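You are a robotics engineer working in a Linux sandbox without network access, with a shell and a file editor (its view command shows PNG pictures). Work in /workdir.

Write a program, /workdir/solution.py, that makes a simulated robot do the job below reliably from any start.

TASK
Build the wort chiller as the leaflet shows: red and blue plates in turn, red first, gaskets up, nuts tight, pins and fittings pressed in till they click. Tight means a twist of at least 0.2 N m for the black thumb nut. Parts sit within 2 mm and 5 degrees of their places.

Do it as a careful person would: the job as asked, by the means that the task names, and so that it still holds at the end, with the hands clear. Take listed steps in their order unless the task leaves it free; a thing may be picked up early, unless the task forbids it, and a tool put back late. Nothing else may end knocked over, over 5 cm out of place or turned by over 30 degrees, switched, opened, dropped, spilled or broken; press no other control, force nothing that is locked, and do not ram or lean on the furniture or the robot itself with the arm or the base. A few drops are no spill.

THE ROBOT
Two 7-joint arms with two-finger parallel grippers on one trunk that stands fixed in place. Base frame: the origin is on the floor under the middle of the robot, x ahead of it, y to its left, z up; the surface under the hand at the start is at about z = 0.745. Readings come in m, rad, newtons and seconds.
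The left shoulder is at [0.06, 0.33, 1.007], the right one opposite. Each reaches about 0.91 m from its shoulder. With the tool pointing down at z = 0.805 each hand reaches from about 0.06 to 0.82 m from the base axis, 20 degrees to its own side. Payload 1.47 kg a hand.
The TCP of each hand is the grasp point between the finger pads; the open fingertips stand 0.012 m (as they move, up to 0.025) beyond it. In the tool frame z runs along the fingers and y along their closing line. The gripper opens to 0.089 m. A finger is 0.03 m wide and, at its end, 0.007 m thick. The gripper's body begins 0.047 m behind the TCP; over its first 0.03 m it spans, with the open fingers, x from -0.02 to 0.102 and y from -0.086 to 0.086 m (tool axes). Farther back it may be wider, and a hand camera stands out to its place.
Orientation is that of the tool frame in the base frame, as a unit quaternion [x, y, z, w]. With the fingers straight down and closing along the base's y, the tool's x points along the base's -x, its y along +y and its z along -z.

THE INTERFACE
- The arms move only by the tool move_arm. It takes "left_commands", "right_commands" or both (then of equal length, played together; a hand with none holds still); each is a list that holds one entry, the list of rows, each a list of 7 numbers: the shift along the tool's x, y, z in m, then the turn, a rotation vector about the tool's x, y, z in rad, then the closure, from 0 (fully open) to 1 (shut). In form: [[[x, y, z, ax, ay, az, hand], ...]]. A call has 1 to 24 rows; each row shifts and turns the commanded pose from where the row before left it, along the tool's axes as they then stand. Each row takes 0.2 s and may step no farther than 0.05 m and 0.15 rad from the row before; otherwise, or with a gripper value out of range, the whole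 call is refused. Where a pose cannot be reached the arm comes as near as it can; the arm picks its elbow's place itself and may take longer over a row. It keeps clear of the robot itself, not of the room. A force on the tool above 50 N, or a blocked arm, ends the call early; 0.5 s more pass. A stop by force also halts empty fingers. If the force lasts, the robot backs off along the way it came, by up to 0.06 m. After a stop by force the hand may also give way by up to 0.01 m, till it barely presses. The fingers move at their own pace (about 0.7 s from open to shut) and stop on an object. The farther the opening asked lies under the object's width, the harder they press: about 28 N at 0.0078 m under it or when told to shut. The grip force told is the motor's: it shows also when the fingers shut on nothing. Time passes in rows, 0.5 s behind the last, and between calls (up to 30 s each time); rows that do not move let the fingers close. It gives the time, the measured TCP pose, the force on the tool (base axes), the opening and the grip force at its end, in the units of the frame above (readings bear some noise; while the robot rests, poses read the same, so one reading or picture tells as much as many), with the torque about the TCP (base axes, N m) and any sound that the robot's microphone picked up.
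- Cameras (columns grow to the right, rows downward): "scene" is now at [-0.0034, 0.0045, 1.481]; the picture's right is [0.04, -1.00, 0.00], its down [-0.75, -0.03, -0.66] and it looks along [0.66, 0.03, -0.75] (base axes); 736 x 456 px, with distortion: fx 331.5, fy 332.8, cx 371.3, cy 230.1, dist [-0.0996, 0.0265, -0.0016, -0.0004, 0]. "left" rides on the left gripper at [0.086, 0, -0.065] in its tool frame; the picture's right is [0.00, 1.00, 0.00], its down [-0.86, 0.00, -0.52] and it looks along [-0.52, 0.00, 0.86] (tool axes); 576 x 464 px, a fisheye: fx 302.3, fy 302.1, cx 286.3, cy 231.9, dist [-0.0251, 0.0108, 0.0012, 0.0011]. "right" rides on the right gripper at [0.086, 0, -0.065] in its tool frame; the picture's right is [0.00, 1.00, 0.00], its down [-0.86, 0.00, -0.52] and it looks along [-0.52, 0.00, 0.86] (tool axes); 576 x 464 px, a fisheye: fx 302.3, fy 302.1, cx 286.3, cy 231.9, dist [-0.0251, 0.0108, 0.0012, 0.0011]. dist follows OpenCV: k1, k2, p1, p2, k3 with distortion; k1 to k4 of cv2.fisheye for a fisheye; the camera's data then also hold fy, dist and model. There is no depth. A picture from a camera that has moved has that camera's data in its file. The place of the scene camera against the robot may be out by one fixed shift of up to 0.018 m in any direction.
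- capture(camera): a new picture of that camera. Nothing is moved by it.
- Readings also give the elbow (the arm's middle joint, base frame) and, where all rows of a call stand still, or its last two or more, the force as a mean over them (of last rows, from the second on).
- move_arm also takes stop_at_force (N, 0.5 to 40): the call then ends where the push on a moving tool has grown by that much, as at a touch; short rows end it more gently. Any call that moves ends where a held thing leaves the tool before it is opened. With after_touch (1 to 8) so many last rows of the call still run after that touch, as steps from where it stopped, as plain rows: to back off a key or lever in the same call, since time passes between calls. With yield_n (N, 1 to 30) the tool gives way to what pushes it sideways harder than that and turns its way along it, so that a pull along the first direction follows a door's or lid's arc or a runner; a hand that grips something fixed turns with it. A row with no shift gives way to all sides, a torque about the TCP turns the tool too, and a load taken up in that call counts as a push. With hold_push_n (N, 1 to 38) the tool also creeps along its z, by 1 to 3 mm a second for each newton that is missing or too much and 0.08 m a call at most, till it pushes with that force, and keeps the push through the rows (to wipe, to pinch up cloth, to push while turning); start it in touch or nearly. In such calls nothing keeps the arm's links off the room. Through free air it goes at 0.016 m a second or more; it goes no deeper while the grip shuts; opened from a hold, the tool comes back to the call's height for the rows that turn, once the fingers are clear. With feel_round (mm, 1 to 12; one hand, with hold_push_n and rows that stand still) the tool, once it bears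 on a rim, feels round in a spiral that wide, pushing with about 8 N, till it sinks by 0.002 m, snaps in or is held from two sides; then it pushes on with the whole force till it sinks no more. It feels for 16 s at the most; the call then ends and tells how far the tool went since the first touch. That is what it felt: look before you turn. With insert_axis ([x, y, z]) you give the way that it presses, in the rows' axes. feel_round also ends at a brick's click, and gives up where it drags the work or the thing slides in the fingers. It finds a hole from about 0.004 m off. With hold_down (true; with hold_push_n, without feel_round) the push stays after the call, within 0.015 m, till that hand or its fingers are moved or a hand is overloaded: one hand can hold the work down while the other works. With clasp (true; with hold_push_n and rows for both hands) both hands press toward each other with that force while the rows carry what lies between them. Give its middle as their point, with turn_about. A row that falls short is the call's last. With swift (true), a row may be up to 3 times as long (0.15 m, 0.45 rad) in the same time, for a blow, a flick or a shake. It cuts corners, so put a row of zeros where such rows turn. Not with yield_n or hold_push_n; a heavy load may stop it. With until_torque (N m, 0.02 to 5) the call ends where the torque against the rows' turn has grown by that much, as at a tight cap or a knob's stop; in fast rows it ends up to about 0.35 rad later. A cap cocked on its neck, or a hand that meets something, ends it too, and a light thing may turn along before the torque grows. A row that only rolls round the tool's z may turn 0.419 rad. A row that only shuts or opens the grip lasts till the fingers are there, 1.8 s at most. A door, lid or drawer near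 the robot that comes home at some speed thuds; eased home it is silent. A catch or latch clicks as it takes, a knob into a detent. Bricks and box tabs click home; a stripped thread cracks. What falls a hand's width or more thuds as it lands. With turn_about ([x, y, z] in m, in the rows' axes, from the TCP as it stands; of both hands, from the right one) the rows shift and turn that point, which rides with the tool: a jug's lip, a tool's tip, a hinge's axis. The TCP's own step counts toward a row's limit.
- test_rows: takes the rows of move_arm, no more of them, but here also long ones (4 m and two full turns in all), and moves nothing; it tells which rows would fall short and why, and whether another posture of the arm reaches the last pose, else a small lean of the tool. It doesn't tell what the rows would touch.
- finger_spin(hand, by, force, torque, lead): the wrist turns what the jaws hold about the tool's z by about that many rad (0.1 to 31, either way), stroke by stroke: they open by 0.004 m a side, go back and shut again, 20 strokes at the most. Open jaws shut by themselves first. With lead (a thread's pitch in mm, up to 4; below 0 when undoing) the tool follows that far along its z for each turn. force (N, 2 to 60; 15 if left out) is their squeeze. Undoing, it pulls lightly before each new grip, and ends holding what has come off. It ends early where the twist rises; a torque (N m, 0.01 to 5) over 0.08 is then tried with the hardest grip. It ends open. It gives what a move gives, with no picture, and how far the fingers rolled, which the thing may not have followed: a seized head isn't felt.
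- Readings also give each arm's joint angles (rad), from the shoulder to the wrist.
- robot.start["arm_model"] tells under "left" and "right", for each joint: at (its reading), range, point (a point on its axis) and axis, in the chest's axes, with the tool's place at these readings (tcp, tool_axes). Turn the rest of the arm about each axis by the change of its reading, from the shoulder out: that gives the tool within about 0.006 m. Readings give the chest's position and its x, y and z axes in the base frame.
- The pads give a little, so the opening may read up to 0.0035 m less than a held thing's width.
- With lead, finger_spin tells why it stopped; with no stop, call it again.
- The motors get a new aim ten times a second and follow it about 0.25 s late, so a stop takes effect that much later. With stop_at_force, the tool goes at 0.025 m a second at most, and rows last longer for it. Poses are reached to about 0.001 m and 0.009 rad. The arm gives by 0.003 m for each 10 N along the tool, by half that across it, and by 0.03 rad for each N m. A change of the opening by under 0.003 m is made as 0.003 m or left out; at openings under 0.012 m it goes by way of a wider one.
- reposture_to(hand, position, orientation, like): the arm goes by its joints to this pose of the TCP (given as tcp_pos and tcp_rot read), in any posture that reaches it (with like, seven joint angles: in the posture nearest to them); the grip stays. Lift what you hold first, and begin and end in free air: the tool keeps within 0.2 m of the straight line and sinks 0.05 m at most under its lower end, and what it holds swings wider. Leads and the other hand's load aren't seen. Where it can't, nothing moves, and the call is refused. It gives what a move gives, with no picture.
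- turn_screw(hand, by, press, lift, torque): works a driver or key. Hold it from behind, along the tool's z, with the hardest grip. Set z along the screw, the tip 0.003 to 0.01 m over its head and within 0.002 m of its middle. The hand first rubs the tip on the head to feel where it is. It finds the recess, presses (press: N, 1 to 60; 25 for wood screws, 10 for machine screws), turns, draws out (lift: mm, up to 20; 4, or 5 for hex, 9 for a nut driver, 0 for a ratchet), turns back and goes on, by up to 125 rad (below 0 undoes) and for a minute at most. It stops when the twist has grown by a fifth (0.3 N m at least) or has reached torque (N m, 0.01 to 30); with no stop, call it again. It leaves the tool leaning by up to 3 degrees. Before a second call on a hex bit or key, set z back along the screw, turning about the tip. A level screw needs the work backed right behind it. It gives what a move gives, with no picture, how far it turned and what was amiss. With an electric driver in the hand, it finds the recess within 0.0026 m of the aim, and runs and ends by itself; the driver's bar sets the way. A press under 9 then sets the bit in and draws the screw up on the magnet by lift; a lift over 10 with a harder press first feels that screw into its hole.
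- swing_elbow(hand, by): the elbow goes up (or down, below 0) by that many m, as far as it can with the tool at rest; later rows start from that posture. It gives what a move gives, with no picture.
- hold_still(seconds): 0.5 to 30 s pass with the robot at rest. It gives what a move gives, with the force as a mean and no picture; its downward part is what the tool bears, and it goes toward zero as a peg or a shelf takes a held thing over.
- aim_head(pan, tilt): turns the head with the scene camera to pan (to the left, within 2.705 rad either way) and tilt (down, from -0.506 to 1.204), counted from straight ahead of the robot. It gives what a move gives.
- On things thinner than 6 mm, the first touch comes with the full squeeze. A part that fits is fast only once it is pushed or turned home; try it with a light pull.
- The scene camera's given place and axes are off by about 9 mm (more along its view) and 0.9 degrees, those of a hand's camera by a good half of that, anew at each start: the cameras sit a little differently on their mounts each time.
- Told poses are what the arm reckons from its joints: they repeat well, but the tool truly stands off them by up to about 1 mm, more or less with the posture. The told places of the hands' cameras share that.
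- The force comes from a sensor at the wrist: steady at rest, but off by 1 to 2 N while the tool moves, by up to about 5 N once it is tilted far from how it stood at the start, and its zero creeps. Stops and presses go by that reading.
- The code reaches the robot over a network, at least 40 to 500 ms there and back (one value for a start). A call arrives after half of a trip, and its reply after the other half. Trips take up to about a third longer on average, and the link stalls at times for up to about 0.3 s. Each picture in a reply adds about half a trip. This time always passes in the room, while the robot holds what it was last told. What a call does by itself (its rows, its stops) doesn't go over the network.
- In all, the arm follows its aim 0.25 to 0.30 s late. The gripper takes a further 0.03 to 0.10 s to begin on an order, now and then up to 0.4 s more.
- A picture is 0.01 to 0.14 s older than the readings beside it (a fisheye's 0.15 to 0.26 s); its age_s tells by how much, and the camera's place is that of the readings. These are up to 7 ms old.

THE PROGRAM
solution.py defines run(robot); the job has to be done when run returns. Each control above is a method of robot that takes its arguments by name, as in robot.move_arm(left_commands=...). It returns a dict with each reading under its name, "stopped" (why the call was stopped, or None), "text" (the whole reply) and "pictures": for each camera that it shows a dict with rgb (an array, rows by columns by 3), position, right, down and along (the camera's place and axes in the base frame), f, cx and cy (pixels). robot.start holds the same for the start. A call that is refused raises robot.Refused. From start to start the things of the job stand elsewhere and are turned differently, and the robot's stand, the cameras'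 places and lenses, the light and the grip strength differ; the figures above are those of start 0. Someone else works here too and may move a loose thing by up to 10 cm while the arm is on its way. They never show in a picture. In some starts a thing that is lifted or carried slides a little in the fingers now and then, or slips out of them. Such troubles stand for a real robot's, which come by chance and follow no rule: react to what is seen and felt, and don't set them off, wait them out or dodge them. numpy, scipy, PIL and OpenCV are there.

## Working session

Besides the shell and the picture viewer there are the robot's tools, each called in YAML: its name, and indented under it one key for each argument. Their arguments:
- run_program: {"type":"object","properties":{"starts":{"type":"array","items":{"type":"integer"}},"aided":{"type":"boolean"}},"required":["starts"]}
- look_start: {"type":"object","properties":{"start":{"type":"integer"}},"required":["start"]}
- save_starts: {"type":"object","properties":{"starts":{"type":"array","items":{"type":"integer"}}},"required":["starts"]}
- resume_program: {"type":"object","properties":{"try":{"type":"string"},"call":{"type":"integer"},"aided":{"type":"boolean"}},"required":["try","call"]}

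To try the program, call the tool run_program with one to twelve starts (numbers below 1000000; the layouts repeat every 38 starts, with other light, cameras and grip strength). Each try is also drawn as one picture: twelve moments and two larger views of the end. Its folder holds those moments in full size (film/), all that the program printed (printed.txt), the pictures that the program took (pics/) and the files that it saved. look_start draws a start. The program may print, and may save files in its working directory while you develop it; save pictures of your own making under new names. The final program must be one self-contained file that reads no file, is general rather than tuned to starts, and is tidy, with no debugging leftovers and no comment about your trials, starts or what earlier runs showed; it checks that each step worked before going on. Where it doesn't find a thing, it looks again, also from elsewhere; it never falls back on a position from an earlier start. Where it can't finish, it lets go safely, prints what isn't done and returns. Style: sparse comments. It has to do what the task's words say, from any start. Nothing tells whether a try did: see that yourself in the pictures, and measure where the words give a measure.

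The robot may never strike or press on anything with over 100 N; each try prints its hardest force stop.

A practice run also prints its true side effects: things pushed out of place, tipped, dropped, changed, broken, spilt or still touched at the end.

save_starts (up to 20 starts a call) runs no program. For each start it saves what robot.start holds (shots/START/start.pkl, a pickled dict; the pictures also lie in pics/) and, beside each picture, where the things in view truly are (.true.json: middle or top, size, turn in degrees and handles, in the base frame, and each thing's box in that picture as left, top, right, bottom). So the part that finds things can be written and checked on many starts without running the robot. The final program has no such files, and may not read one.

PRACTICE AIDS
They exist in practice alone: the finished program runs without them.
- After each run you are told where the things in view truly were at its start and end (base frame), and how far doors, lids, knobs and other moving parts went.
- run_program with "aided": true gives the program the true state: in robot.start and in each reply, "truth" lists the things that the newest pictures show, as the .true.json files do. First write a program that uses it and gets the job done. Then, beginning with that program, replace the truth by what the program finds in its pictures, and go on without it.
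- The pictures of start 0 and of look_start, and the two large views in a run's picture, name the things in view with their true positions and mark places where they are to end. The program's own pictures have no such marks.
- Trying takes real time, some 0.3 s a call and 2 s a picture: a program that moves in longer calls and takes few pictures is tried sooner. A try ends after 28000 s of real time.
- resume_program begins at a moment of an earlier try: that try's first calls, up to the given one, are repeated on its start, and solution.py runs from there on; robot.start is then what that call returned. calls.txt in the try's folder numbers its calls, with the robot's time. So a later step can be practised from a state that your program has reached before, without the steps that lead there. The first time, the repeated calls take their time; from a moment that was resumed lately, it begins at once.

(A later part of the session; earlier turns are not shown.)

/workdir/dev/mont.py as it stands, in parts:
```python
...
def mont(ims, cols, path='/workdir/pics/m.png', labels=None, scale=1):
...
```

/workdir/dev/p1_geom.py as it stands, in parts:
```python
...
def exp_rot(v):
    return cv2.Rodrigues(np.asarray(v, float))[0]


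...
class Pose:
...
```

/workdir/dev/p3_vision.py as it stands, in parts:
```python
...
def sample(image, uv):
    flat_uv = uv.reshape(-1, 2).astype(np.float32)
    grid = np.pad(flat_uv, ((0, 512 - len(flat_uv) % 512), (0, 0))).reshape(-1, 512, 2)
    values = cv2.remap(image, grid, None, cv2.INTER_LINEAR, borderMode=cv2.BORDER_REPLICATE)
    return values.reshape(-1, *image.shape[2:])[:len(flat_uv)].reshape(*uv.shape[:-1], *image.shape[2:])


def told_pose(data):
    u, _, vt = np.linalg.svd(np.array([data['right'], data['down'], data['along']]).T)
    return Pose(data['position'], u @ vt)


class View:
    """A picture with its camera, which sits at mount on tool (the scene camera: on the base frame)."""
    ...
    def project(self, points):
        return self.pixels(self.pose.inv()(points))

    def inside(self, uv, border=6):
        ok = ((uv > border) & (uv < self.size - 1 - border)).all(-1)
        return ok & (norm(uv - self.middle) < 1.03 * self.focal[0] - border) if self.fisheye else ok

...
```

run_program:
  starts: [0,1,2,3,4,5,6,7,8,9,10,11]

```text
start 0: the program ran to its end; ended at 47 s after 3 calls; force stops 0; side effects: none; picture: runs/013_start0/film.png
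truly, at the start (base frame, m): chiller base middle [0.676, 0.007, 0.789], turned -75.0 degrees; red chiller plate middle [0.774, 0.213, 0.762], turned 5.0 degrees; blue chiller plate middle [0.597, -0.16, 0.762], turned 1.0 degrees; red chiller plate middle [0.76, 0.383, 0.762], turned 5.0 degrees; blue chiller plate middle [0.767, 0.298, 0.762], turned 5.0 degrees; red chiller plate middle [0.6, -0.33, 0.762], turned 1.0 degrees; blue chiller plate middle [0.602, -0.415, 0.762], turned 1.0 degrees; red chiller plate middle [0.598, -0.245, 0.762], turned 1.0 degrees; blue chiller plate middle [0.754, 0.467, 0.762], turned 5.0 degrees; chiller cover plate middle [0.783, -0.25, 0.762], turned -96.0 degrees; brass guide pin middle [0.625, 0.329, 0.779], turned -88.0 degrees; brass guide pin middle [0.627, 0.274, 0.779], turned -88.0 degrees; black thumb nut middle [0.562, 0.339, 0.753], turned -92.0 degrees; black thumb nut middle [0.563, 0.263, 0.753], turned -113.0 degrees; black thumb nut middle [0.538, 0.097, 0.753], turned -91.0 degrees; black thumb nut middle [0.582, 0.149, 0.753], turned -84.0 degrees
truly, at the end (base frame, m): chiller base middle [0.676, 0.007, 0.789], turned -75.0 degrees; red chiller plate middle [0.774, 0.213, 0.762], turned 5.0 degrees; blue chiller plate middle [0.597, -0.16, 0.762], turned 1.0 degrees; red chiller plate middle [0.76, 0.383, 0.762], turned 5.0 degrees; blue chiller plate middle [0.767, 0.298, 0.762], turned 5.0 degrees; red chiller plate middle [0.6, -0.33, 0.762], turned 1.0 degrees; blue chiller plate middle [0.602, -0.415, 0.762], turned 1.0 degrees; red chiller plate middle [0.598, -0.245, 0.762], turned 1.0 degrees; blue chiller plate middle [0.754, 0.467, 0.762], turned 5.0 degrees; chiller cover plate middle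 [0.783, -0.25, 0.762], turned -96.0 degrees; brass guide pin middle [0.625, 0.329, 0.779], turned -88.0 degrees; brass guide pin middle [0.627, 0.274, 0.779], turned -88.0 degrees; black thumb nut middle [0.562, 0.339, 0.753], turned -92.0 degrees; black thumb nut middle [0.563, 0.263, 0.753], turned -113.0 degrees; black thumb nut middle [0.538, 0.097, 0.753], turned -91.0 degrees; black thumb nut middle [0.582, 0.149, 0.753], turned -84.0 degrees
begin 1798606313.6 2
9.8 15.6
20.7 31.1
30.2 46.7
end 1798606343.9

start 1: the program ran to its end; ended at 47 s after 3 calls; force stops 0; side effects: none; picture: runs/013_start1/film.png
truly, at the start (base frame, m): chiller base middle [0.653, -0.009, 0.789], turned -90.0 degrees; red chiller plate middle [0.765, 0.183, 0.762], turned -5.0 degrees; blue chiller plate middle [0.609, -0.187, 0.762], turned -2.0 degrees; red chiller plate middle [0.779, 0.352, 0.762], turned -5.0 degrees; blue chiller plate middle [0.772, 0.267, 0.762], turned -5.0 degrees; red chiller plate middle [0.602, -0.357, 0.762], turned -2.0 degrees; blue chiller plate middle [0.599, -0.442, 0.762], turned -2.0 degrees; red chiller plate middle [0.606, -0.272, 0.762], turned -2.0 degrees; blue chiller plate middle [0.785, 0.437, 0.762], turned -5.0 degrees; chiller cover plate middle [0.778, -0.254, 0.762], turned -85.0 degrees; brass guide pin middle [0.645, 0.262, 0.779], turned -88.0 degrees; brass guide pin middle [0.647, 0.207, 0.779], turned -88.0 degrees; black thumb nut middle [0.66, 0.341, 0.753], turned -108.0 degrees; black thumb nut middle [0.548, 0.295, 0.753], turned -71.0 degrees; black thumb nut middle [0.572, 0.242, 0.753], turned -110.0 degrees; black thumb nut middle [0.554, 0.176, 0.753], turned -120.0 degrees
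truly, at the end (base frame, m): chiller base middle [0.653, -0.009, 0.789], turned -90.0 degrees; red chiller plate middle [0.765, 0.183, 0.762], turned -5.0 degrees; blue chiller plate middle [0.609, -0.187, 0.762], turned -2.0 degrees; red chiller plate middle [0.779, 0.352, 0.762], turned -5.0 degrees; blue chiller plate middle [0.772, 0.267, 0.762], turned -5.0 degrees; red chiller plate middle [0.602, -0.357, 0.762], turned -2.0 degrees; blue chiller plate middle [0.599, -0.442, 0.762], turned -2.0 degrees; red chiller plate middle [0.606, -0.272, 0.762], turned -2.0 degrees; blue chiller plate middle [0.785, 0.437, 0.762], turned -5.0 degrees; chiller cover plate middle [0.778, -0.254, 0.762], turned -85.0 degrees; brass guide pin middle [0.645, 0.262, 0.779], turned -88.0 degrees; brass guide pin middle [0.647, 0.207, 0.779], turned -88.0 degrees; black thumb nut middle [0.66, 0.341, 0.753], turned -108.0 degrees; black thumb nut middle [0.548, 0.295, 0.753], turned -71.0 degrees; black thumb nut middle [0.572, 0.242, 0.753], turned -110.0 degrees; black thumb nut middle [0.554, 0.176, 0.753], turned -120.0 degrees
begin 1798606292.1 2
8.9 15.7
17.9 31.4
28.2 47.1
end 1798606320.3

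start 2: the program ran to its end; ended at 47 s after 3 calls; force stops 0; side effects: none; picture: runs/013_start2/film.png
truly, at the start (base frame, m): chiller base middle [0.65, -0.004, 0.789], turned -86.0 degrees; red chiller plate middle [0.762, 0.19, 0.762], turned -2.0 degrees; blue chiller plate middle [0.633, -0.186, 0.762], turned -1.0 degrees; red chiller plate middle [0.769, 0.36, 0.762], turned -2.0 degrees; blue chiller plate middle [0.766, 0.275, 0.762], turned -2.0 degrees; red chiller plate middle [0.63, -0.356, 0.762], turned -1.0 degrees; blue chiller plate middle [0.628, -0.441, 0.762], turned -1.0 degrees; red chiller plate middle [0.632, -0.271, 0.762], turned -1.0 degrees; blue chiller plate middle [0.772, 0.445, 0.762], turned -2.0 degrees; chiller cover plate middle [0.79, -0.221, 0.762], turned -91.0 degrees; brass guide pin middle [0.641, 0.337, 0.779], turned -91.0 degrees; brass guide pin middle [0.641, 0.282, 0.779], turned -91.0 degrees; black thumb nut middle [0.587, 0.321, 0.753], turned -78.0 degrees; black thumb nut middle [0.583, 0.271, 0.753], turned -96.0 degrees; black thumb nut middle [0.578, 0.217, 0.753], turned -77.0 degrees; black thumb nut middle [0.55, 0.127, 0.753], turned -118.0 degrees
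truly, at the end (base frame, m): chiller base middle [0.65, -0.004, 0.789], turned -86.0 degrees; red chiller plate middle [0.762, 0.19, 0.762], turned -2.0 degrees; blue chiller plate middle [0.633, -0.186, 0.762], turned -1.0 degrees; red chiller plate middle [0.769, 0.36, 0.762], turned -2.0 degrees; blue chiller plate middle [0.766, 0.275, 0.762], turned -2.0 degrees; red chiller plate middle [0.63, -0.356, 0.762], turned -1.0 degrees; blue chiller plate middle [0.628, -0.441, 0.762], turned -1.0 degrees; red chiller plate middle [0.632, -0.271, 0.762], turned -1.0 degrees; blue chiller plate middle [0.772, 0.445, 0.762], turned -2.0 degrees; chiller cover plate middle [0.79, -0.221, 0.762], turned -91.0 degrees; brass guide pin middle [0.641, 0.337, 0.779], turned -91.0 degrees; brass guide pin middle [0.641, 0.282, 0.779], turned -91.0 degrees; black thumb nut middle [0.587, 0.321, 0.753], turned -78.0 degrees; black thumb nut middle [0.583, 0.271, 0.753], turned -96.0 degrees; black thumb nut middle [0.578, 0.217, 0.753], turned -77.0 degrees; black thumb nut middle [0.55, 0.127, 0.753], turned -118.0 degrees
begin 1798606294.9 2
8.8 15.7
19.4 31.4
28.9 47.1
end 1798606323.8

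start 3: the program ran to its end; ended at 47 s after 3 calls; force stops 0; side effects: none; picture: runs/013_start3/film.png
truly, at the start (base frame, m): chiller base middle [0.665, 0.005, 0.789], turned -122.0 degrees; red chiller plate middle [0.76, 0.202, 0.762], turned -7.0 degrees; blue chiller plate middle [0.627, -0.186, 0.762], turned 0.0 degrees; red chiller plate middle [0.78, 0.371, 0.762], turned -7.0 degrees; blue chiller plate middle [0.77, 0.286, 0.762], turned -7.0 degrees; red chiller plate middle [0.628, -0.356, 0.762], turned 0.0 degrees; blue chiller plate middle [0.628, -0.441, 0.762], turned 0.0 degrees; red chiller plate middle [0.628, -0.271, 0.762], turned 0.0 degrees; blue chiller plate middle [0.791, 0.455, 0.762], turned -7.0 degrees; chiller cover plate middle [0.781, -0.253, 0.762], turned -91.0 degrees; brass guide pin middle [0.635, 0.295, 0.779], turned -98.0 degrees; brass guide pin middle [0.628, 0.241, 0.779], turned -98.0 degrees; black thumb nut middle [0.56, 0.348, 0.753], turned -87.0 degrees; black thumb nut middle [0.547, 0.262, 0.753], turned -73.0 degrees; black thumb nut middle [0.567, 0.219, 0.753], turned -90.0 degrees; black thumb nut middle [0.54, 0.157, 0.753], turned -89.0 degrees
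truly, at the end (base frame, m): chiller base middle [0.665, 0.005, 0.789], turned -122.0 degrees; red chiller plate middle [0.76, 0.202, 0.762], turned -7.0 degrees; blue chiller plate middle [0.627, -0.186, 0.762], turned 0.0 degrees; red chiller plate middle [0.78, 0.371, 0.762], turned -7.0 degrees; blue chiller plate middle [0.77, 0.286, 0.762], turned -7.0 degrees; red chiller plate middle [0.628, -0.356, 0.762], turned 0.0 degrees; blue chiller plate middle [0.628, -0.441, 0.762], turned 0.0 degrees; red chiller plate middle [0.628, -0.271, 0.762], turned 0.0 degrees; blue chiller plate middle [0.791, 0.455, 0.762], turned -7.0 degrees; chiller cover plate middle [0.781, -0.253, 0.762], turned -91.0 degrees; brass guide pin middle [0.635, 0.295, 0.779], turned -98.0 degrees; brass guide pin middle [0.628, 0.241, 0.779], turned -98.0 degrees; black thumb nut middle [0.56, 0.348, 0.753], turned -87.0 degrees; black thumb nut middle [0.547, 0.262, 0.753], turned -73.0 degrees; black thumb nut middle [0.567, 0.219, 0.753], turned -90.0 degrees; black thumb nut middle [0.54, 0.157, 0.753], turned -89.0 degrees
begin 1798606294.9 2
9.1 15.7
18.9 31.4
29.2 47.1
end 1798606324.1

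start 4: the program ran to its end; ended at 47 s after 3 calls; force stops 0; side effects: none; picture: runs/013_start4/film.png
truly, at the start (base frame, m): chiller base middle [0.659, -0.006, 0.789], turned -85.0 degrees; red chiller plate middle [0.761, 0.216, 0.762], turned -4.0 degrees; blue chiller plate middle [0.62, -0.177, 0.762], turned -2.0 degrees; red chiller plate middle [0.772, 0.386, 0.762], turned -4.0 degrees; blue chiller plate middle [0.767, 0.301, 0.762], turned -4.0 degrees; red chiller plate middle [0.614, -0.346, 0.762], turned -2.0 degrees; blue chiller plate middle [0.612, -0.431, 0.762], turned -2.0 degrees; red chiller plate middle [0.617, -0.261, 0.762], turned -2.0 degrees; blue chiller plate middle [0.778, 0.47, 0.762], turned -4.0 degrees; chiller cover plate middle [0.786, -0.245, 0.762], turned -93.0 degrees; brass guide pin middle [0.63, 0.301, 0.779], turned -95.0 degrees; brass guide pin middle [0.626, 0.246, 0.779], turned -95.0 degrees; black thumb nut middle [0.546, 0.339, 0.753], turned -103.0 degrees; black thumb nut middle [0.547, 0.274, 0.753], turned -99.0 degrees; black thumb nut middle [0.555, 0.214, 0.753], turned -83.0 degrees; black thumb nut middle [0.547, 0.109, 0.753], turned -95.0 degrees
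truly, at the end (base frame, m): chiller base middle [0.659, -0.006, 0.789], turned -85.0 degrees; red chiller plate middle [0.761, 0.216, 0.762], turned -4.0 degrees; blue chiller plate middle [0.62, -0.177, 0.762], turned -2.0 degrees; red chiller plate middle [0.772, 0.386, 0.762], turned -4.0 degrees; blue chiller plate middle [0.767, 0.301, 0.762], turned -4.0 degrees; red chiller plate middle [0.614, -0.346, 0.762], turned -2.0 degrees; blue chiller plate middle [0.612, -0.431, 0.762], turned -2.0 degrees; red chiller plate middle [0.617, -0.261, 0.762], turned -2.0 degrees; blue chiller plate middle [0.778, 0.47, 0.762], turned -4.0 degrees; chiller cover plate middle [0.786, -0.245, 0.762], turned -93.0 degrees; brass guide pin middle [0.63, 0.301, 0.779], turned -95.0 degrees; brass guide pin middle [0.626, 0.246, 0.779], turned -95.0 degrees; black thumb nut middle [0.546, 0.339, 0.753], turned -103.0 degrees; black thumb nut middle [0.547, 0.274, 0.753], turned -99.0 degrees; black thumb nut middle [0.555, 0.214, 0.753], turned -83.0 degrees; black thumb nut middle [0.547, 0.109, 0.753], turned -95.0 degrees
begin 1798606312.2 2
9.4 15.6
19.8 31.1
29.0 46.7
end 1798606341.2

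start 5: the program ran to its end; ended at 48 s after 3 calls; force stops 0; side effects: none; picture: runs/013_start5/film.png
truly, at the start (base frame, m): chiller base middle [0.599, 0.018, 0.789], turned -95.0 degrees; red chiller plate middle [0.776, 0.212, 0.762], turned 7.0 degrees; blue chiller plate middle [0.585, -0.189, 0.762], turned 9.0 degrees; red chiller plate middle [0.756, 0.38, 0.762], turned 7.0 degrees; blue chiller plate middle [0.766, 0.296, 0.762], turned 7.0 degrees; red chiller plate middle [0.613, -0.357, 0.762], turned 9.0 degrees; blue chiller plate middle [0.627, -0.441, 0.762], turned 9.0 degrees; red chiller plate middle [0.599, -0.273, 0.762], turned 9.0 degrees; blue chiller plate middle [0.746, 0.465, 0.762], turned 7.0 degrees; chiller cover plate middle [0.797, -0.226, 0.762], turned -93.0 degrees; brass guide pin middle [0.622, 0.337, 0.779], turned -90.0 degrees; brass guide pin middle [0.623, 0.282, 0.779], turned -90.0 degrees; black thumb nut middle [0.537, 0.352, 0.753], turned -84.0 degrees; black thumb nut middle [0.554, 0.264, 0.753], turned -91.0 degrees; black thumb nut middle [0.538, 0.214, 0.753], turned -80.0 degrees; black thumb nut middle [0.561, 0.161, 0.753], turned -100.0 degrees
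truly, at the end (base frame, m): chiller base middle [0.599, 0.018, 0.789], turned -95.0 degrees; red chiller plate middle [0.776, 0.212, 0.762], turned 7.0 degrees; blue chiller plate middle [0.585, -0.189, 0.762], turned 9.0 degrees; red chiller plate middle [0.756, 0.38, 0.762], turned 7.0 degrees; blue chiller plate middle [0.766, 0.296, 0.762], turned 7.0 degrees; red chiller plate middle [0.613, -0.357, 0.762], turned 9.0 degrees; blue chiller plate middle [0.627, -0.441, 0.762], turned 9.0 degrees; red chiller plate middle [0.599, -0.273, 0.762], turned 9.0 degrees; blue chiller plate middle [0.746, 0.465, 0.762], turned 7.0 degrees; chiller cover plate middle [0.797, -0.226, 0.762], turned -93.0 degrees; brass guide pin middle [0.622, 0.337, 0.779], turned -90.0 degrees; brass guide pin middle [0.623, 0.282, 0.779], turned -90.0 degrees; black thumb nut middle [0.537, 0.352, 0.753], turned -84.0 degrees; black thumb nut middle [0.554, 0.264, 0.753], turned -91.0 degrees; black thumb nut middle [0.538, 0.214, 0.753], turned -80.0 degrees; black thumb nut middle [0.561, 0.161, 0.753], turned -100.0 degrees
begin 1798606294.8 2
9.2 15.8
18.8 31.8
28.3 47.7
end 1798606323.1

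start 6: the program ran to its end; ended at 47 s after 3 calls; force stops 0; side effects: none; picture: runs/013_start6/film.png
truly, at the start (base frame, m): chiller base middle [0.637, 0.004, 0.789], turned -114.0 degrees; red chiller plate middle [0.767, 0.197, 0.762], turned 6.0 degrees; blue chiller plate middle [0.594, -0.179, 0.762], turned 6.0 degrees; red chiller plate middle [0.749, 0.366, 0.762], turned 6.0 degrees; blue chiller plate middle [0.758, 0.282, 0.762], turned 6.0 degrees; red chiller plate middle [0.611, -0.348, 0.762], turned 6.0 degrees; blue chiller plate middle [0.62, -0.432, 0.762], turned 6.0 degrees; red chiller plate middle [0.603, -0.263, 0.762], turned 6.0 degrees; blue chiller plate middle [0.74, 0.451, 0.762], turned 6.0 degrees; chiller cover plate middle [0.773, -0.266, 0.762], turned -99.0 degrees; brass guide pin middle [0.637, 0.264, 0.779], turned -98.0 degrees; brass guide pin middle [0.63, 0.21, 0.779], turned -98.0 degrees; black thumb nut middle [0.567, 0.347, 0.753], turned -72.0 degrees; black thumb nut middle [0.636, 0.335, 0.753], turned -61.0 degrees; black thumb nut middle [0.56, 0.23, 0.753], turned -79.0 degrees; black thumb nut middle [0.564, 0.152, 0.753], turned -75.0 degrees
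truly, at the end (base frame, m): chiller base middle [0.637, 0.004, 0.789], turned -114.0 degrees; red chiller plate middle [0.767, 0.197, 0.762], turned 6.0 degrees; blue chiller plate middle [0.594, -0.179, 0.762], turned 6.0 degrees; red chiller plate middle [0.749, 0.366, 0.762], turned 6.0 degrees; blue chiller plate middle [0.758, 0.282, 0.762], turned 6.0 degrees; red chiller plate middle [0.611, -0.348, 0.762], turned 6.0 degrees; blue chiller plate middle [0.62, -0.432, 0.762], turned 6.0 degrees; red chiller plate middle [0.603, -0.263, 0.762], turned 6.0 degrees; blue chiller plate middle [0.74, 0.451, 0.762], turned 6.0 degrees; chiller cover plate middle [0.773, -0.266, 0.762], turned -99.0 degrees; brass guide pin middle [0.637, 0.264, 0.779], turned -98.0 degrees; brass guide pin middle [0.63, 0.21, 0.779], turned -98.0 degrees; black thumb nut middle [0.567, 0.347, 0.753], turned -72.0 degrees; black thumb nut middle [0.636, 0.335, 0.753], turned -61.0 degrees; black thumb nut middle [0.56, 0.23, 0.753], turned -79.0 degrees; black thumb nut middle [0.564, 0.152, 0.753], turned -75.0 degrees
begin 1798606333.1 2
8.4 15.6
17.8 31.1
26.8 46.7
end 1798606359.8

start 7: the program ran to its end; ended at 48 s after 3 calls; force stops 0; side effects: none; picture: runs/013_start7/film.png
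truly, at the start (base frame, m): chiller base middle [0.63, 0.02, 0.789], turned -91.0 degrees; red chiller plate middle [0.79, 0.174, 0.762], turned 3.0 degrees; blue chiller plate middle [0.599, -0.146, 0.762], turned 10.0 degrees; red chiller plate middle [0.78, 0.344, 0.762], turned 3.0 degrees; blue chiller plate middle [0.785, 0.259, 0.762], turned 3.0 degrees; red chiller plate middle [0.628, -0.314, 0.762], turned 10.0 degrees; blue chiller plate middle [0.642, -0.398, 0.762], turned 10.0 degrees; red chiller plate middle [0.613, -0.23, 0.762], turned 10.0 degrees; blue chiller plate middle [0.776, 0.429, 0.762], turned 3.0 degrees; chiller cover plate middle [0.808, -0.245, 0.762], turned -87.0 degrees; brass guide pin middle [0.636, 0.319, 0.779], turned -87.0 degrees; brass guide pin middle [0.639, 0.264, 0.779], turned -87.0 degrees; black thumb nut middle [0.544, 0.34, 0.753], turned -79.0 degrees; black thumb nut middle [0.553, 0.278, 0.753], turned -89.0 degrees; black thumb nut middle [0.558, 0.214, 0.753], turned -79.0 degrees; black thumb nut middle [0.54, 0.088, 0.753], turned -100.0 degrees
truly, at the end (base frame, m): chiller base middle [0.63, 0.02, 0.789], turned -91.0 degrees; red chiller plate middle [0.79, 0.174, 0.762], turned 3.0 degrees; blue chiller plate middle [0.599, -0.146, 0.762], turned 10.0 degrees; red chiller plate middle [0.78, 0.344, 0.762], turned 3.0 degrees; blue chiller plate middle [0.785, 0.259, 0.762], turned 3.0 degrees; red chiller plate middle [0.628, -0.314, 0.762], turned 10.0 degrees; blue chiller plate middle [0.642, -0.398, 0.762], turned 10.0 degrees; red chiller plate middle [0.613, -0.23, 0.762], turned 10.0 degrees; blue chiller plate middle [0.776, 0.429, 0.762], turned 3.0 degrees; chiller cover plate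 middle [0.808, -0.245, 0.762], turned -87.0 degrees; brass guide pin middle [0.636, 0.319, 0.779], turned -87.0 degrees; brass guide pin middle [0.639, 0.264, 0.779], turned -87.0 degrees; black thumb nut middle [0.544, 0.34, 0.753], turned -79.0 degrees; black thumb nut middle [0.553, 0.278, 0.753], turned -89.0 degrees; black thumb nut middle [0.558, 0.214, 0.753], turned -79.0 degrees; black thumb nut middle [0.54, 0.088, 0.753], turned -100.0 degrees
begin 1798606309.9 2
10.6 15.7
21.5 31.5
31.5 47.3
end 1798606341.4

start 8: the program ran to its end; ended at 47 s after 3 calls; force stops 0; side effects: none; picture: runs/013_start8/film.png
truly, at the start (base frame, m): chiller base middle [0.658, 0.02, 0.789], turned -98.0 degrees; red chiller plate middle [0.763, 0.206, 0.762], turned 4.0 degrees; blue chiller plate middle [0.592, -0.195, 0.762], turned 4.0 degrees; red chiller plate middle [0.752, 0.375, 0.762], turned 4.0 degrees; blue chiller plate middle [0.757, 0.29, 0.762], turned 4.0 degrees; red chiller plate middle [0.603, -0.364, 0.762], turned 4.0 degrees; blue chiller plate middle [0.608, -0.449, 0.762], turned 4.0 degrees; red chiller plate middle [0.598, -0.28, 0.762], turned 4.0 degrees; blue chiller plate middle [0.746, 0.46, 0.762], turned 4.0 degrees; chiller cover plate middle [0.773, -0.267, 0.762], turned -79.0 degrees; brass guide pin middle [0.618, 0.288, 0.779], turned -85.0 degrees; brass guide pin middle [0.622, 0.233, 0.779], turned -85.0 degrees; black thumb nut middle [0.546, 0.347, 0.753], turned -102.0 degrees; black thumb nut middle [0.559, 0.302, 0.753], turned -92.0 degrees; black thumb nut middle [0.549, 0.254, 0.753], turned -98.0 degrees; black thumb nut middle [0.56, 0.151, 0.753], turned -113.0 degrees
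truly, at the end (base frame, m): chiller base middle [0.658, 0.02, 0.789], turned -98.0 degrees; red chiller plate middle [0.763, 0.206, 0.762], turned 4.0 degrees; blue chiller plate middle [0.592, -0.195, 0.762], turned 4.0 degrees; red chiller plate middle [0.752, 0.375, 0.762], turned 4.0 degrees; blue chiller plate middle [0.757, 0.29, 0.762], turned 4.0 degrees; red chiller plate middle [0.603, -0.364, 0.762], turned 4.0 degrees; blue chiller plate middle [0.608, -0.449, 0.762], turned 4.0 degrees; red chiller plate middle [0.598, -0.28, 0.762], turned 4.0 degrees; blue chiller plate middle [0.746, 0.46, 0.762], turned 4.0 degrees; chiller cover plate middle [0.773, -0.267, 0.762], turned -79.0 degrees; brass guide pin middle [0.618, 0.288, 0.779], turned -85.0 degrees; brass guide pin middle [0.622, 0.233, 0.779], turned -85.0 degrees; black thumb nut middle [0.546, 0.347, 0.753], turned -102.0 degrees; black thumb nut middle [0.559, 0.302, 0.753], turned -92.0 degrees; black thumb nut middle [0.549, 0.254, 0.753], turned -98.0 degrees; black thumb nut middle [0.56, 0.151, 0.753], turned -113.0 degrees
begin 1798606332.6 2
8.5 15.6
17.6 31.4
27.1 47.0
end 1798606359.7

start 9: the program ran to its end; ended at 48 s after 3 calls; force stops 0; side effects: none; picture: runs/013_start9/film.png
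truly, at the start (base frame, m): chiller base middle [0.661, 0.012, 0.789], turned -86.0 degrees; red chiller plate middle [0.766, 0.17, 0.762], turned 1.0 degrees; blue chiller plate middle [0.623, -0.195, 0.762], turned -4.0 degrees; red chiller plate middle [0.764, 0.34, 0.762], turned 1.0 degrees; blue chiller plate middle [0.765, 0.255, 0.762], turned 1.0 degrees; red chiller plate middle [0.61, -0.364, 0.762], turned -4.0 degrees; blue chiller plate middle [0.604, -0.449, 0.762], turned -4.0 degrees; red chiller plate middle [0.617, -0.279, 0.762], turned -4.0 degrees; blue chiller plate middle [0.763, 0.425, 0.762], turned 1.0 degrees; chiller cover plate middle [0.79, -0.261, 0.762], turned -97.0 degrees; brass guide pin middle [0.621, 0.331, 0.779], turned -83.0 degrees; brass guide pin middle [0.628, 0.276, 0.779], turned -83.0 degrees; black thumb nut middle [0.56, 0.341, 0.753], turned -95.0 degrees; black thumb nut middle [0.546, 0.26, 0.753], turned -89.0 degrees; black thumb nut middle [0.64, 0.163, 0.753], turned -90.0 degrees; black thumb nut middle [0.55, 0.079, 0.753], turned -120.0 degrees
truly, at the end (base frame, m): chiller base middle [0.661, 0.012, 0.789], turned -86.0 degrees; red chiller plate middle [0.766, 0.17, 0.762], turned 1.0 degrees; blue chiller plate middle [0.623, -0.195, 0.762], turned -4.0 degrees; red chiller plate middle [0.764, 0.34, 0.762], turned 1.0 degrees; blue chiller plate middle [0.765, 0.255, 0.762], turned 1.0 degrees; red chiller plate middle [0.61, -0.364, 0.762], turned -4.0 degrees; blue chiller plate middle [0.604, -0.449, 0.762], turned -4.0 degrees; red chiller plate middle [0.617, -0.279, 0.762], turned -4.0 degrees; blue chiller plate middle [0.763, 0.425, 0.762], turned 1.0 degrees; chiller cover plate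 middle [0.79, -0.261, 0.762], turned -97.0 degrees; brass guide pin middle [0.621, 0.331, 0.779], turned -83.0 degrees; brass guide pin middle [0.628, 0.276, 0.779], turned -83.0 degrees; black thumb nut middle [0.56, 0.341, 0.753], turned -95.0 degrees; black thumb nut middle [0.546, 0.26, 0.753], turned -89.0 degrees; black thumb nut middle [0.64, 0.163, 0.753], turned -90.0 degrees; black thumb nut middle [0.55, 0.079, 0.753], turned -120.0 degrees
begin 1798606313.8 2
10.4 15.7
20.9 31.6
30.6 47.5
end 1798606344.4

start 10: the program ran to its end; ended at 47 s after 3 calls; force stops 0; side effects: none; picture: runs/013_start10/film.png
truly, at the start (base frame, m): chiller base middle [0.658, 0.006, 0.789], turned -117.0 degrees; red chiller plate middle [0.763, 0.206, 0.762], turned -7.0 degrees; blue chiller plate middle [0.63, -0.181, 0.762], turned -3.0 degrees; red chiller plate middle [0.783, 0.375, 0.762], turned -7.0 degrees; blue chiller plate middle [0.773, 0.291, 0.762], turned -7.0 degrees; red chiller plate middle [0.621, -0.351, 0.762], turned -3.0 degrees; blue chiller plate middle [0.616, -0.436, 0.762], turned -3.0 degrees; red chiller plate middle [0.626, -0.266, 0.762], turned -3.0 degrees; blue chiller plate middle [0.793, 0.459, 0.762], turned -7.0 degrees; chiller cover plate middle [0.788, -0.263, 0.762], turned -92.0 degrees; brass guide pin middle [0.618, 0.265, 0.779], turned -86.0 degrees; brass guide pin middle [0.621, 0.21, 0.779], turned -86.0 degrees; black thumb nut middle [0.545, 0.329, 0.753], turned -99.0 degrees; black thumb nut middle [0.598, 0.33, 0.753], turned -94.0 degrees; black thumb nut middle [0.547, 0.205, 0.753], turned -82.0 degrees; black thumb nut middle [0.55, 0.158, 0.753], turned -81.0 degrees
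truly, at the end (base frame, m): chiller base middle [0.658, 0.006, 0.789], turned -117.0 degrees; red chiller plate middle [0.763, 0.206, 0.762], turned -7.0 degrees; blue chiller plate middle [0.63, -0.181, 0.762], turned -3.0 degrees; red chiller plate middle [0.783, 0.375, 0.762], turned -7.0 degrees; blue chiller plate middle [0.773, 0.291, 0.762], turned -7.0 degrees; red chiller plate middle [0.621, -0.351, 0.762], turned -3.0 degrees; blue chiller plate middle [0.616, -0.436, 0.762], turned -3.0 degrees; red chiller plate middle [0.626, -0.266, 0.762], turned -3.0 degrees; blue chiller plate middle [0.793, 0.459, 0.762], turned -7.0 degrees; chiller cover plate middle [0.788, -0.263, 0.762], turned -92.0 degrees; brass guide pin middle [0.618, 0.265, 0.779], turned -86.0 degrees; brass guide pin middle [0.621, 0.21, 0.779], turned -86.0 degrees; black thumb nut middle [0.545, 0.329, 0.753], turned -99.0 degrees; black thumb nut middle [0.598, 0.33, 0.753], turned -94.0 degrees; black thumb nut middle [0.547, 0.205, 0.753], turned -82.0 degrees; black thumb nut middle [0.55, 0.158, 0.753], turned -81.0 degrees
begin 1798606332.4 2
8.4 15.6
17.4 31.2
26.7 46.8
end 1798606359.1

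start 11: the program ran to its end; ended at 47 s after 3 calls; force stops 0; side effects: none; picture: runs/013_start11/film.png
truly, at the start (base frame, m): chiller base middle [0.488, -0.484, 0.789], turned -98.0 degrees; red chiller plate middle [0.674, -0.394, 0.762], turned -45.0 degrees; blue chiller plate middle [0.336, -0.569, 0.762], turned -50.0 degrees; red chiller plate middle [0.795, -0.275, 0.762], turned -45.0 degrees; blue chiller plate middle [0.735, -0.335, 0.762], turned -45.0 degrees; red chiller plate middle [0.206, -0.678, 0.762], turned -50.0 degrees; blue chiller plate middle [0.141, -0.733, 0.762], turned -50.0 degrees; red chiller plate middle [0.271, -0.624, 0.762], turned -50.0 degrees; blue chiller plate middle [0.856, -0.215, 0.762], turned -45.0 degrees; chiller cover plate middle [0.366, -0.748, 0.762], turned -138.0 degrees; brass guide pin middle [0.639, -0.257, 0.779], turned -143.0 degrees; brass guide pin middle [0.595, -0.291, 0.779], turned -143.0 degrees; black thumb nut middle [0.62, -0.153, 0.753], turned -151.0 degrees; black thumb nut middle [0.666, -0.208, 0.753], turned -126.0 degrees; black thumb nut middle [0.551, -0.229, 0.753], turned -141.0 degrees; black thumb nut middle [0.507, -0.262, 0.753], turned -103.0 degrees
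truly, at the end (base frame, m): chiller base middle [0.488, -0.484, 0.789], turned -98.0 degrees; red chiller plate middle [0.674, -0.394, 0.762], turned -45.0 degrees; blue chiller plate middle [0.336, -0.569, 0.762], turned -50.0 degrees; red chiller plate middle [0.795, -0.275, 0.762], turned -45.0 degrees; blue chiller plate middle [0.735, -0.335, 0.762], turned -45.0 degrees; red chiller plate middle [0.206, -0.678, 0.762], turned -50.0 degrees; blue chiller plate middle [0.141, -0.733, 0.762], turned -50.0 degrees; red chiller plate middle [0.271, -0.624, 0.762], turned -50.0 degrees; blue chiller plate middle [0.856, -0.215, 0.762], turned -45.0 degrees; chiller cover plate middle [0.366, -0.748, 0.762], turned -138.0 degrees; brass guide pin middle [0.639, -0.257, 0.779], turned -143.0 degrees; brass guide pin middle [0.595, -0.291, 0.779], turned -143.0 degrees; black thumb nut middle [0.62, -0.153, 0.753], turned -151.0 degrees; black thumb nut middle [0.666, -0.208, 0.753], turned -126.0 degrees; black thumb nut middle [0.551, -0.229, 0.753], turned -141.0 degrees; black thumb nut middle [0.507, -0.262, 0.753], turned -103.0 degrees
begin 1798606331.0 2
9.5 15.7
18.8 31.4
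28.2 47.1
end 1798606359.2
```

```bash
cd /workdir/runs; for d in $(ls -d 0*| tail -12); do echo $d $(grep -E 'begin|end' $d/printed.txt); done
```

```text
013_start0 begin 1798606313.6 2 end 1798606343.9
013_start1 begin 1798606292.1 2 end 1798606320.3
013_start10 begin 1798606332.4 2 end 1798606359.1
013_start11 begin 1798606331.0 2 end 1798606359.2
013_start2 begin 1798606294.9 2 end 1798606323.8
013_start3 begin 1798606294.9 2 end 1798606324.1
013_start4 begin 1798606312.2 2 end 1798606341.2
013_start5 begin 1798606294.8 2 end 1798606323.1
013_start6 begin 1798606333.1 2 end 1798606359.8
013_start7 begin 1798606309.9 2 end 1798606341.4
013_start8 begin 1798606332.6 2 end 1798606359.7
013_start9 begin 1798606313.8 2 end 1798606344.4
```

```bash
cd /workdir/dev
cat >> dv.py <<'E'
def start(s): return pickle.load(open(f'/workdir/shots/{s}/start.pkl','rb'))
def start_views(s):
    st=start(s); out=[View(st['pictures']['scene'])]
    for c in ('left','right'):
        d=st['pictures'][c]; out.append(View(d,Pose(st[c+'_tcp_pos'],told_pose(d).R@NOMINAL_MOUNT.R.T),NOMINAL_MOUNT,st[c+'_finger_gap']))
    return out
E
python - <<'E'
from dv import *
ims=[]
for s in (5,1,17,11):
    for v in start_views(s):
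        xs=np.arange(1.25,0.35,-0.003); ys=np.arange(0.65,-0.65,-0.003)
        P=np.stack(np.broadcast_arrays(xs[:,None],ys[None,:],0.745),-1)
        if s==11: P=P@exp_rot(UP*-PI/4).T
        uv=v.project(P); im=sample(v.rgb,uv)*v.inside(uv)[...,None]
        for x in (0.5,0.9,1.1): im[int((1.25-x)/0.003),::4]=(255,0,255)
        for y in (0.52,-0.52): im[::4,int((0.65-y)/0.003)]=(255,0,255)
        ims.append(im)
mont(ims,3)
E
```

```text
(no output)
```

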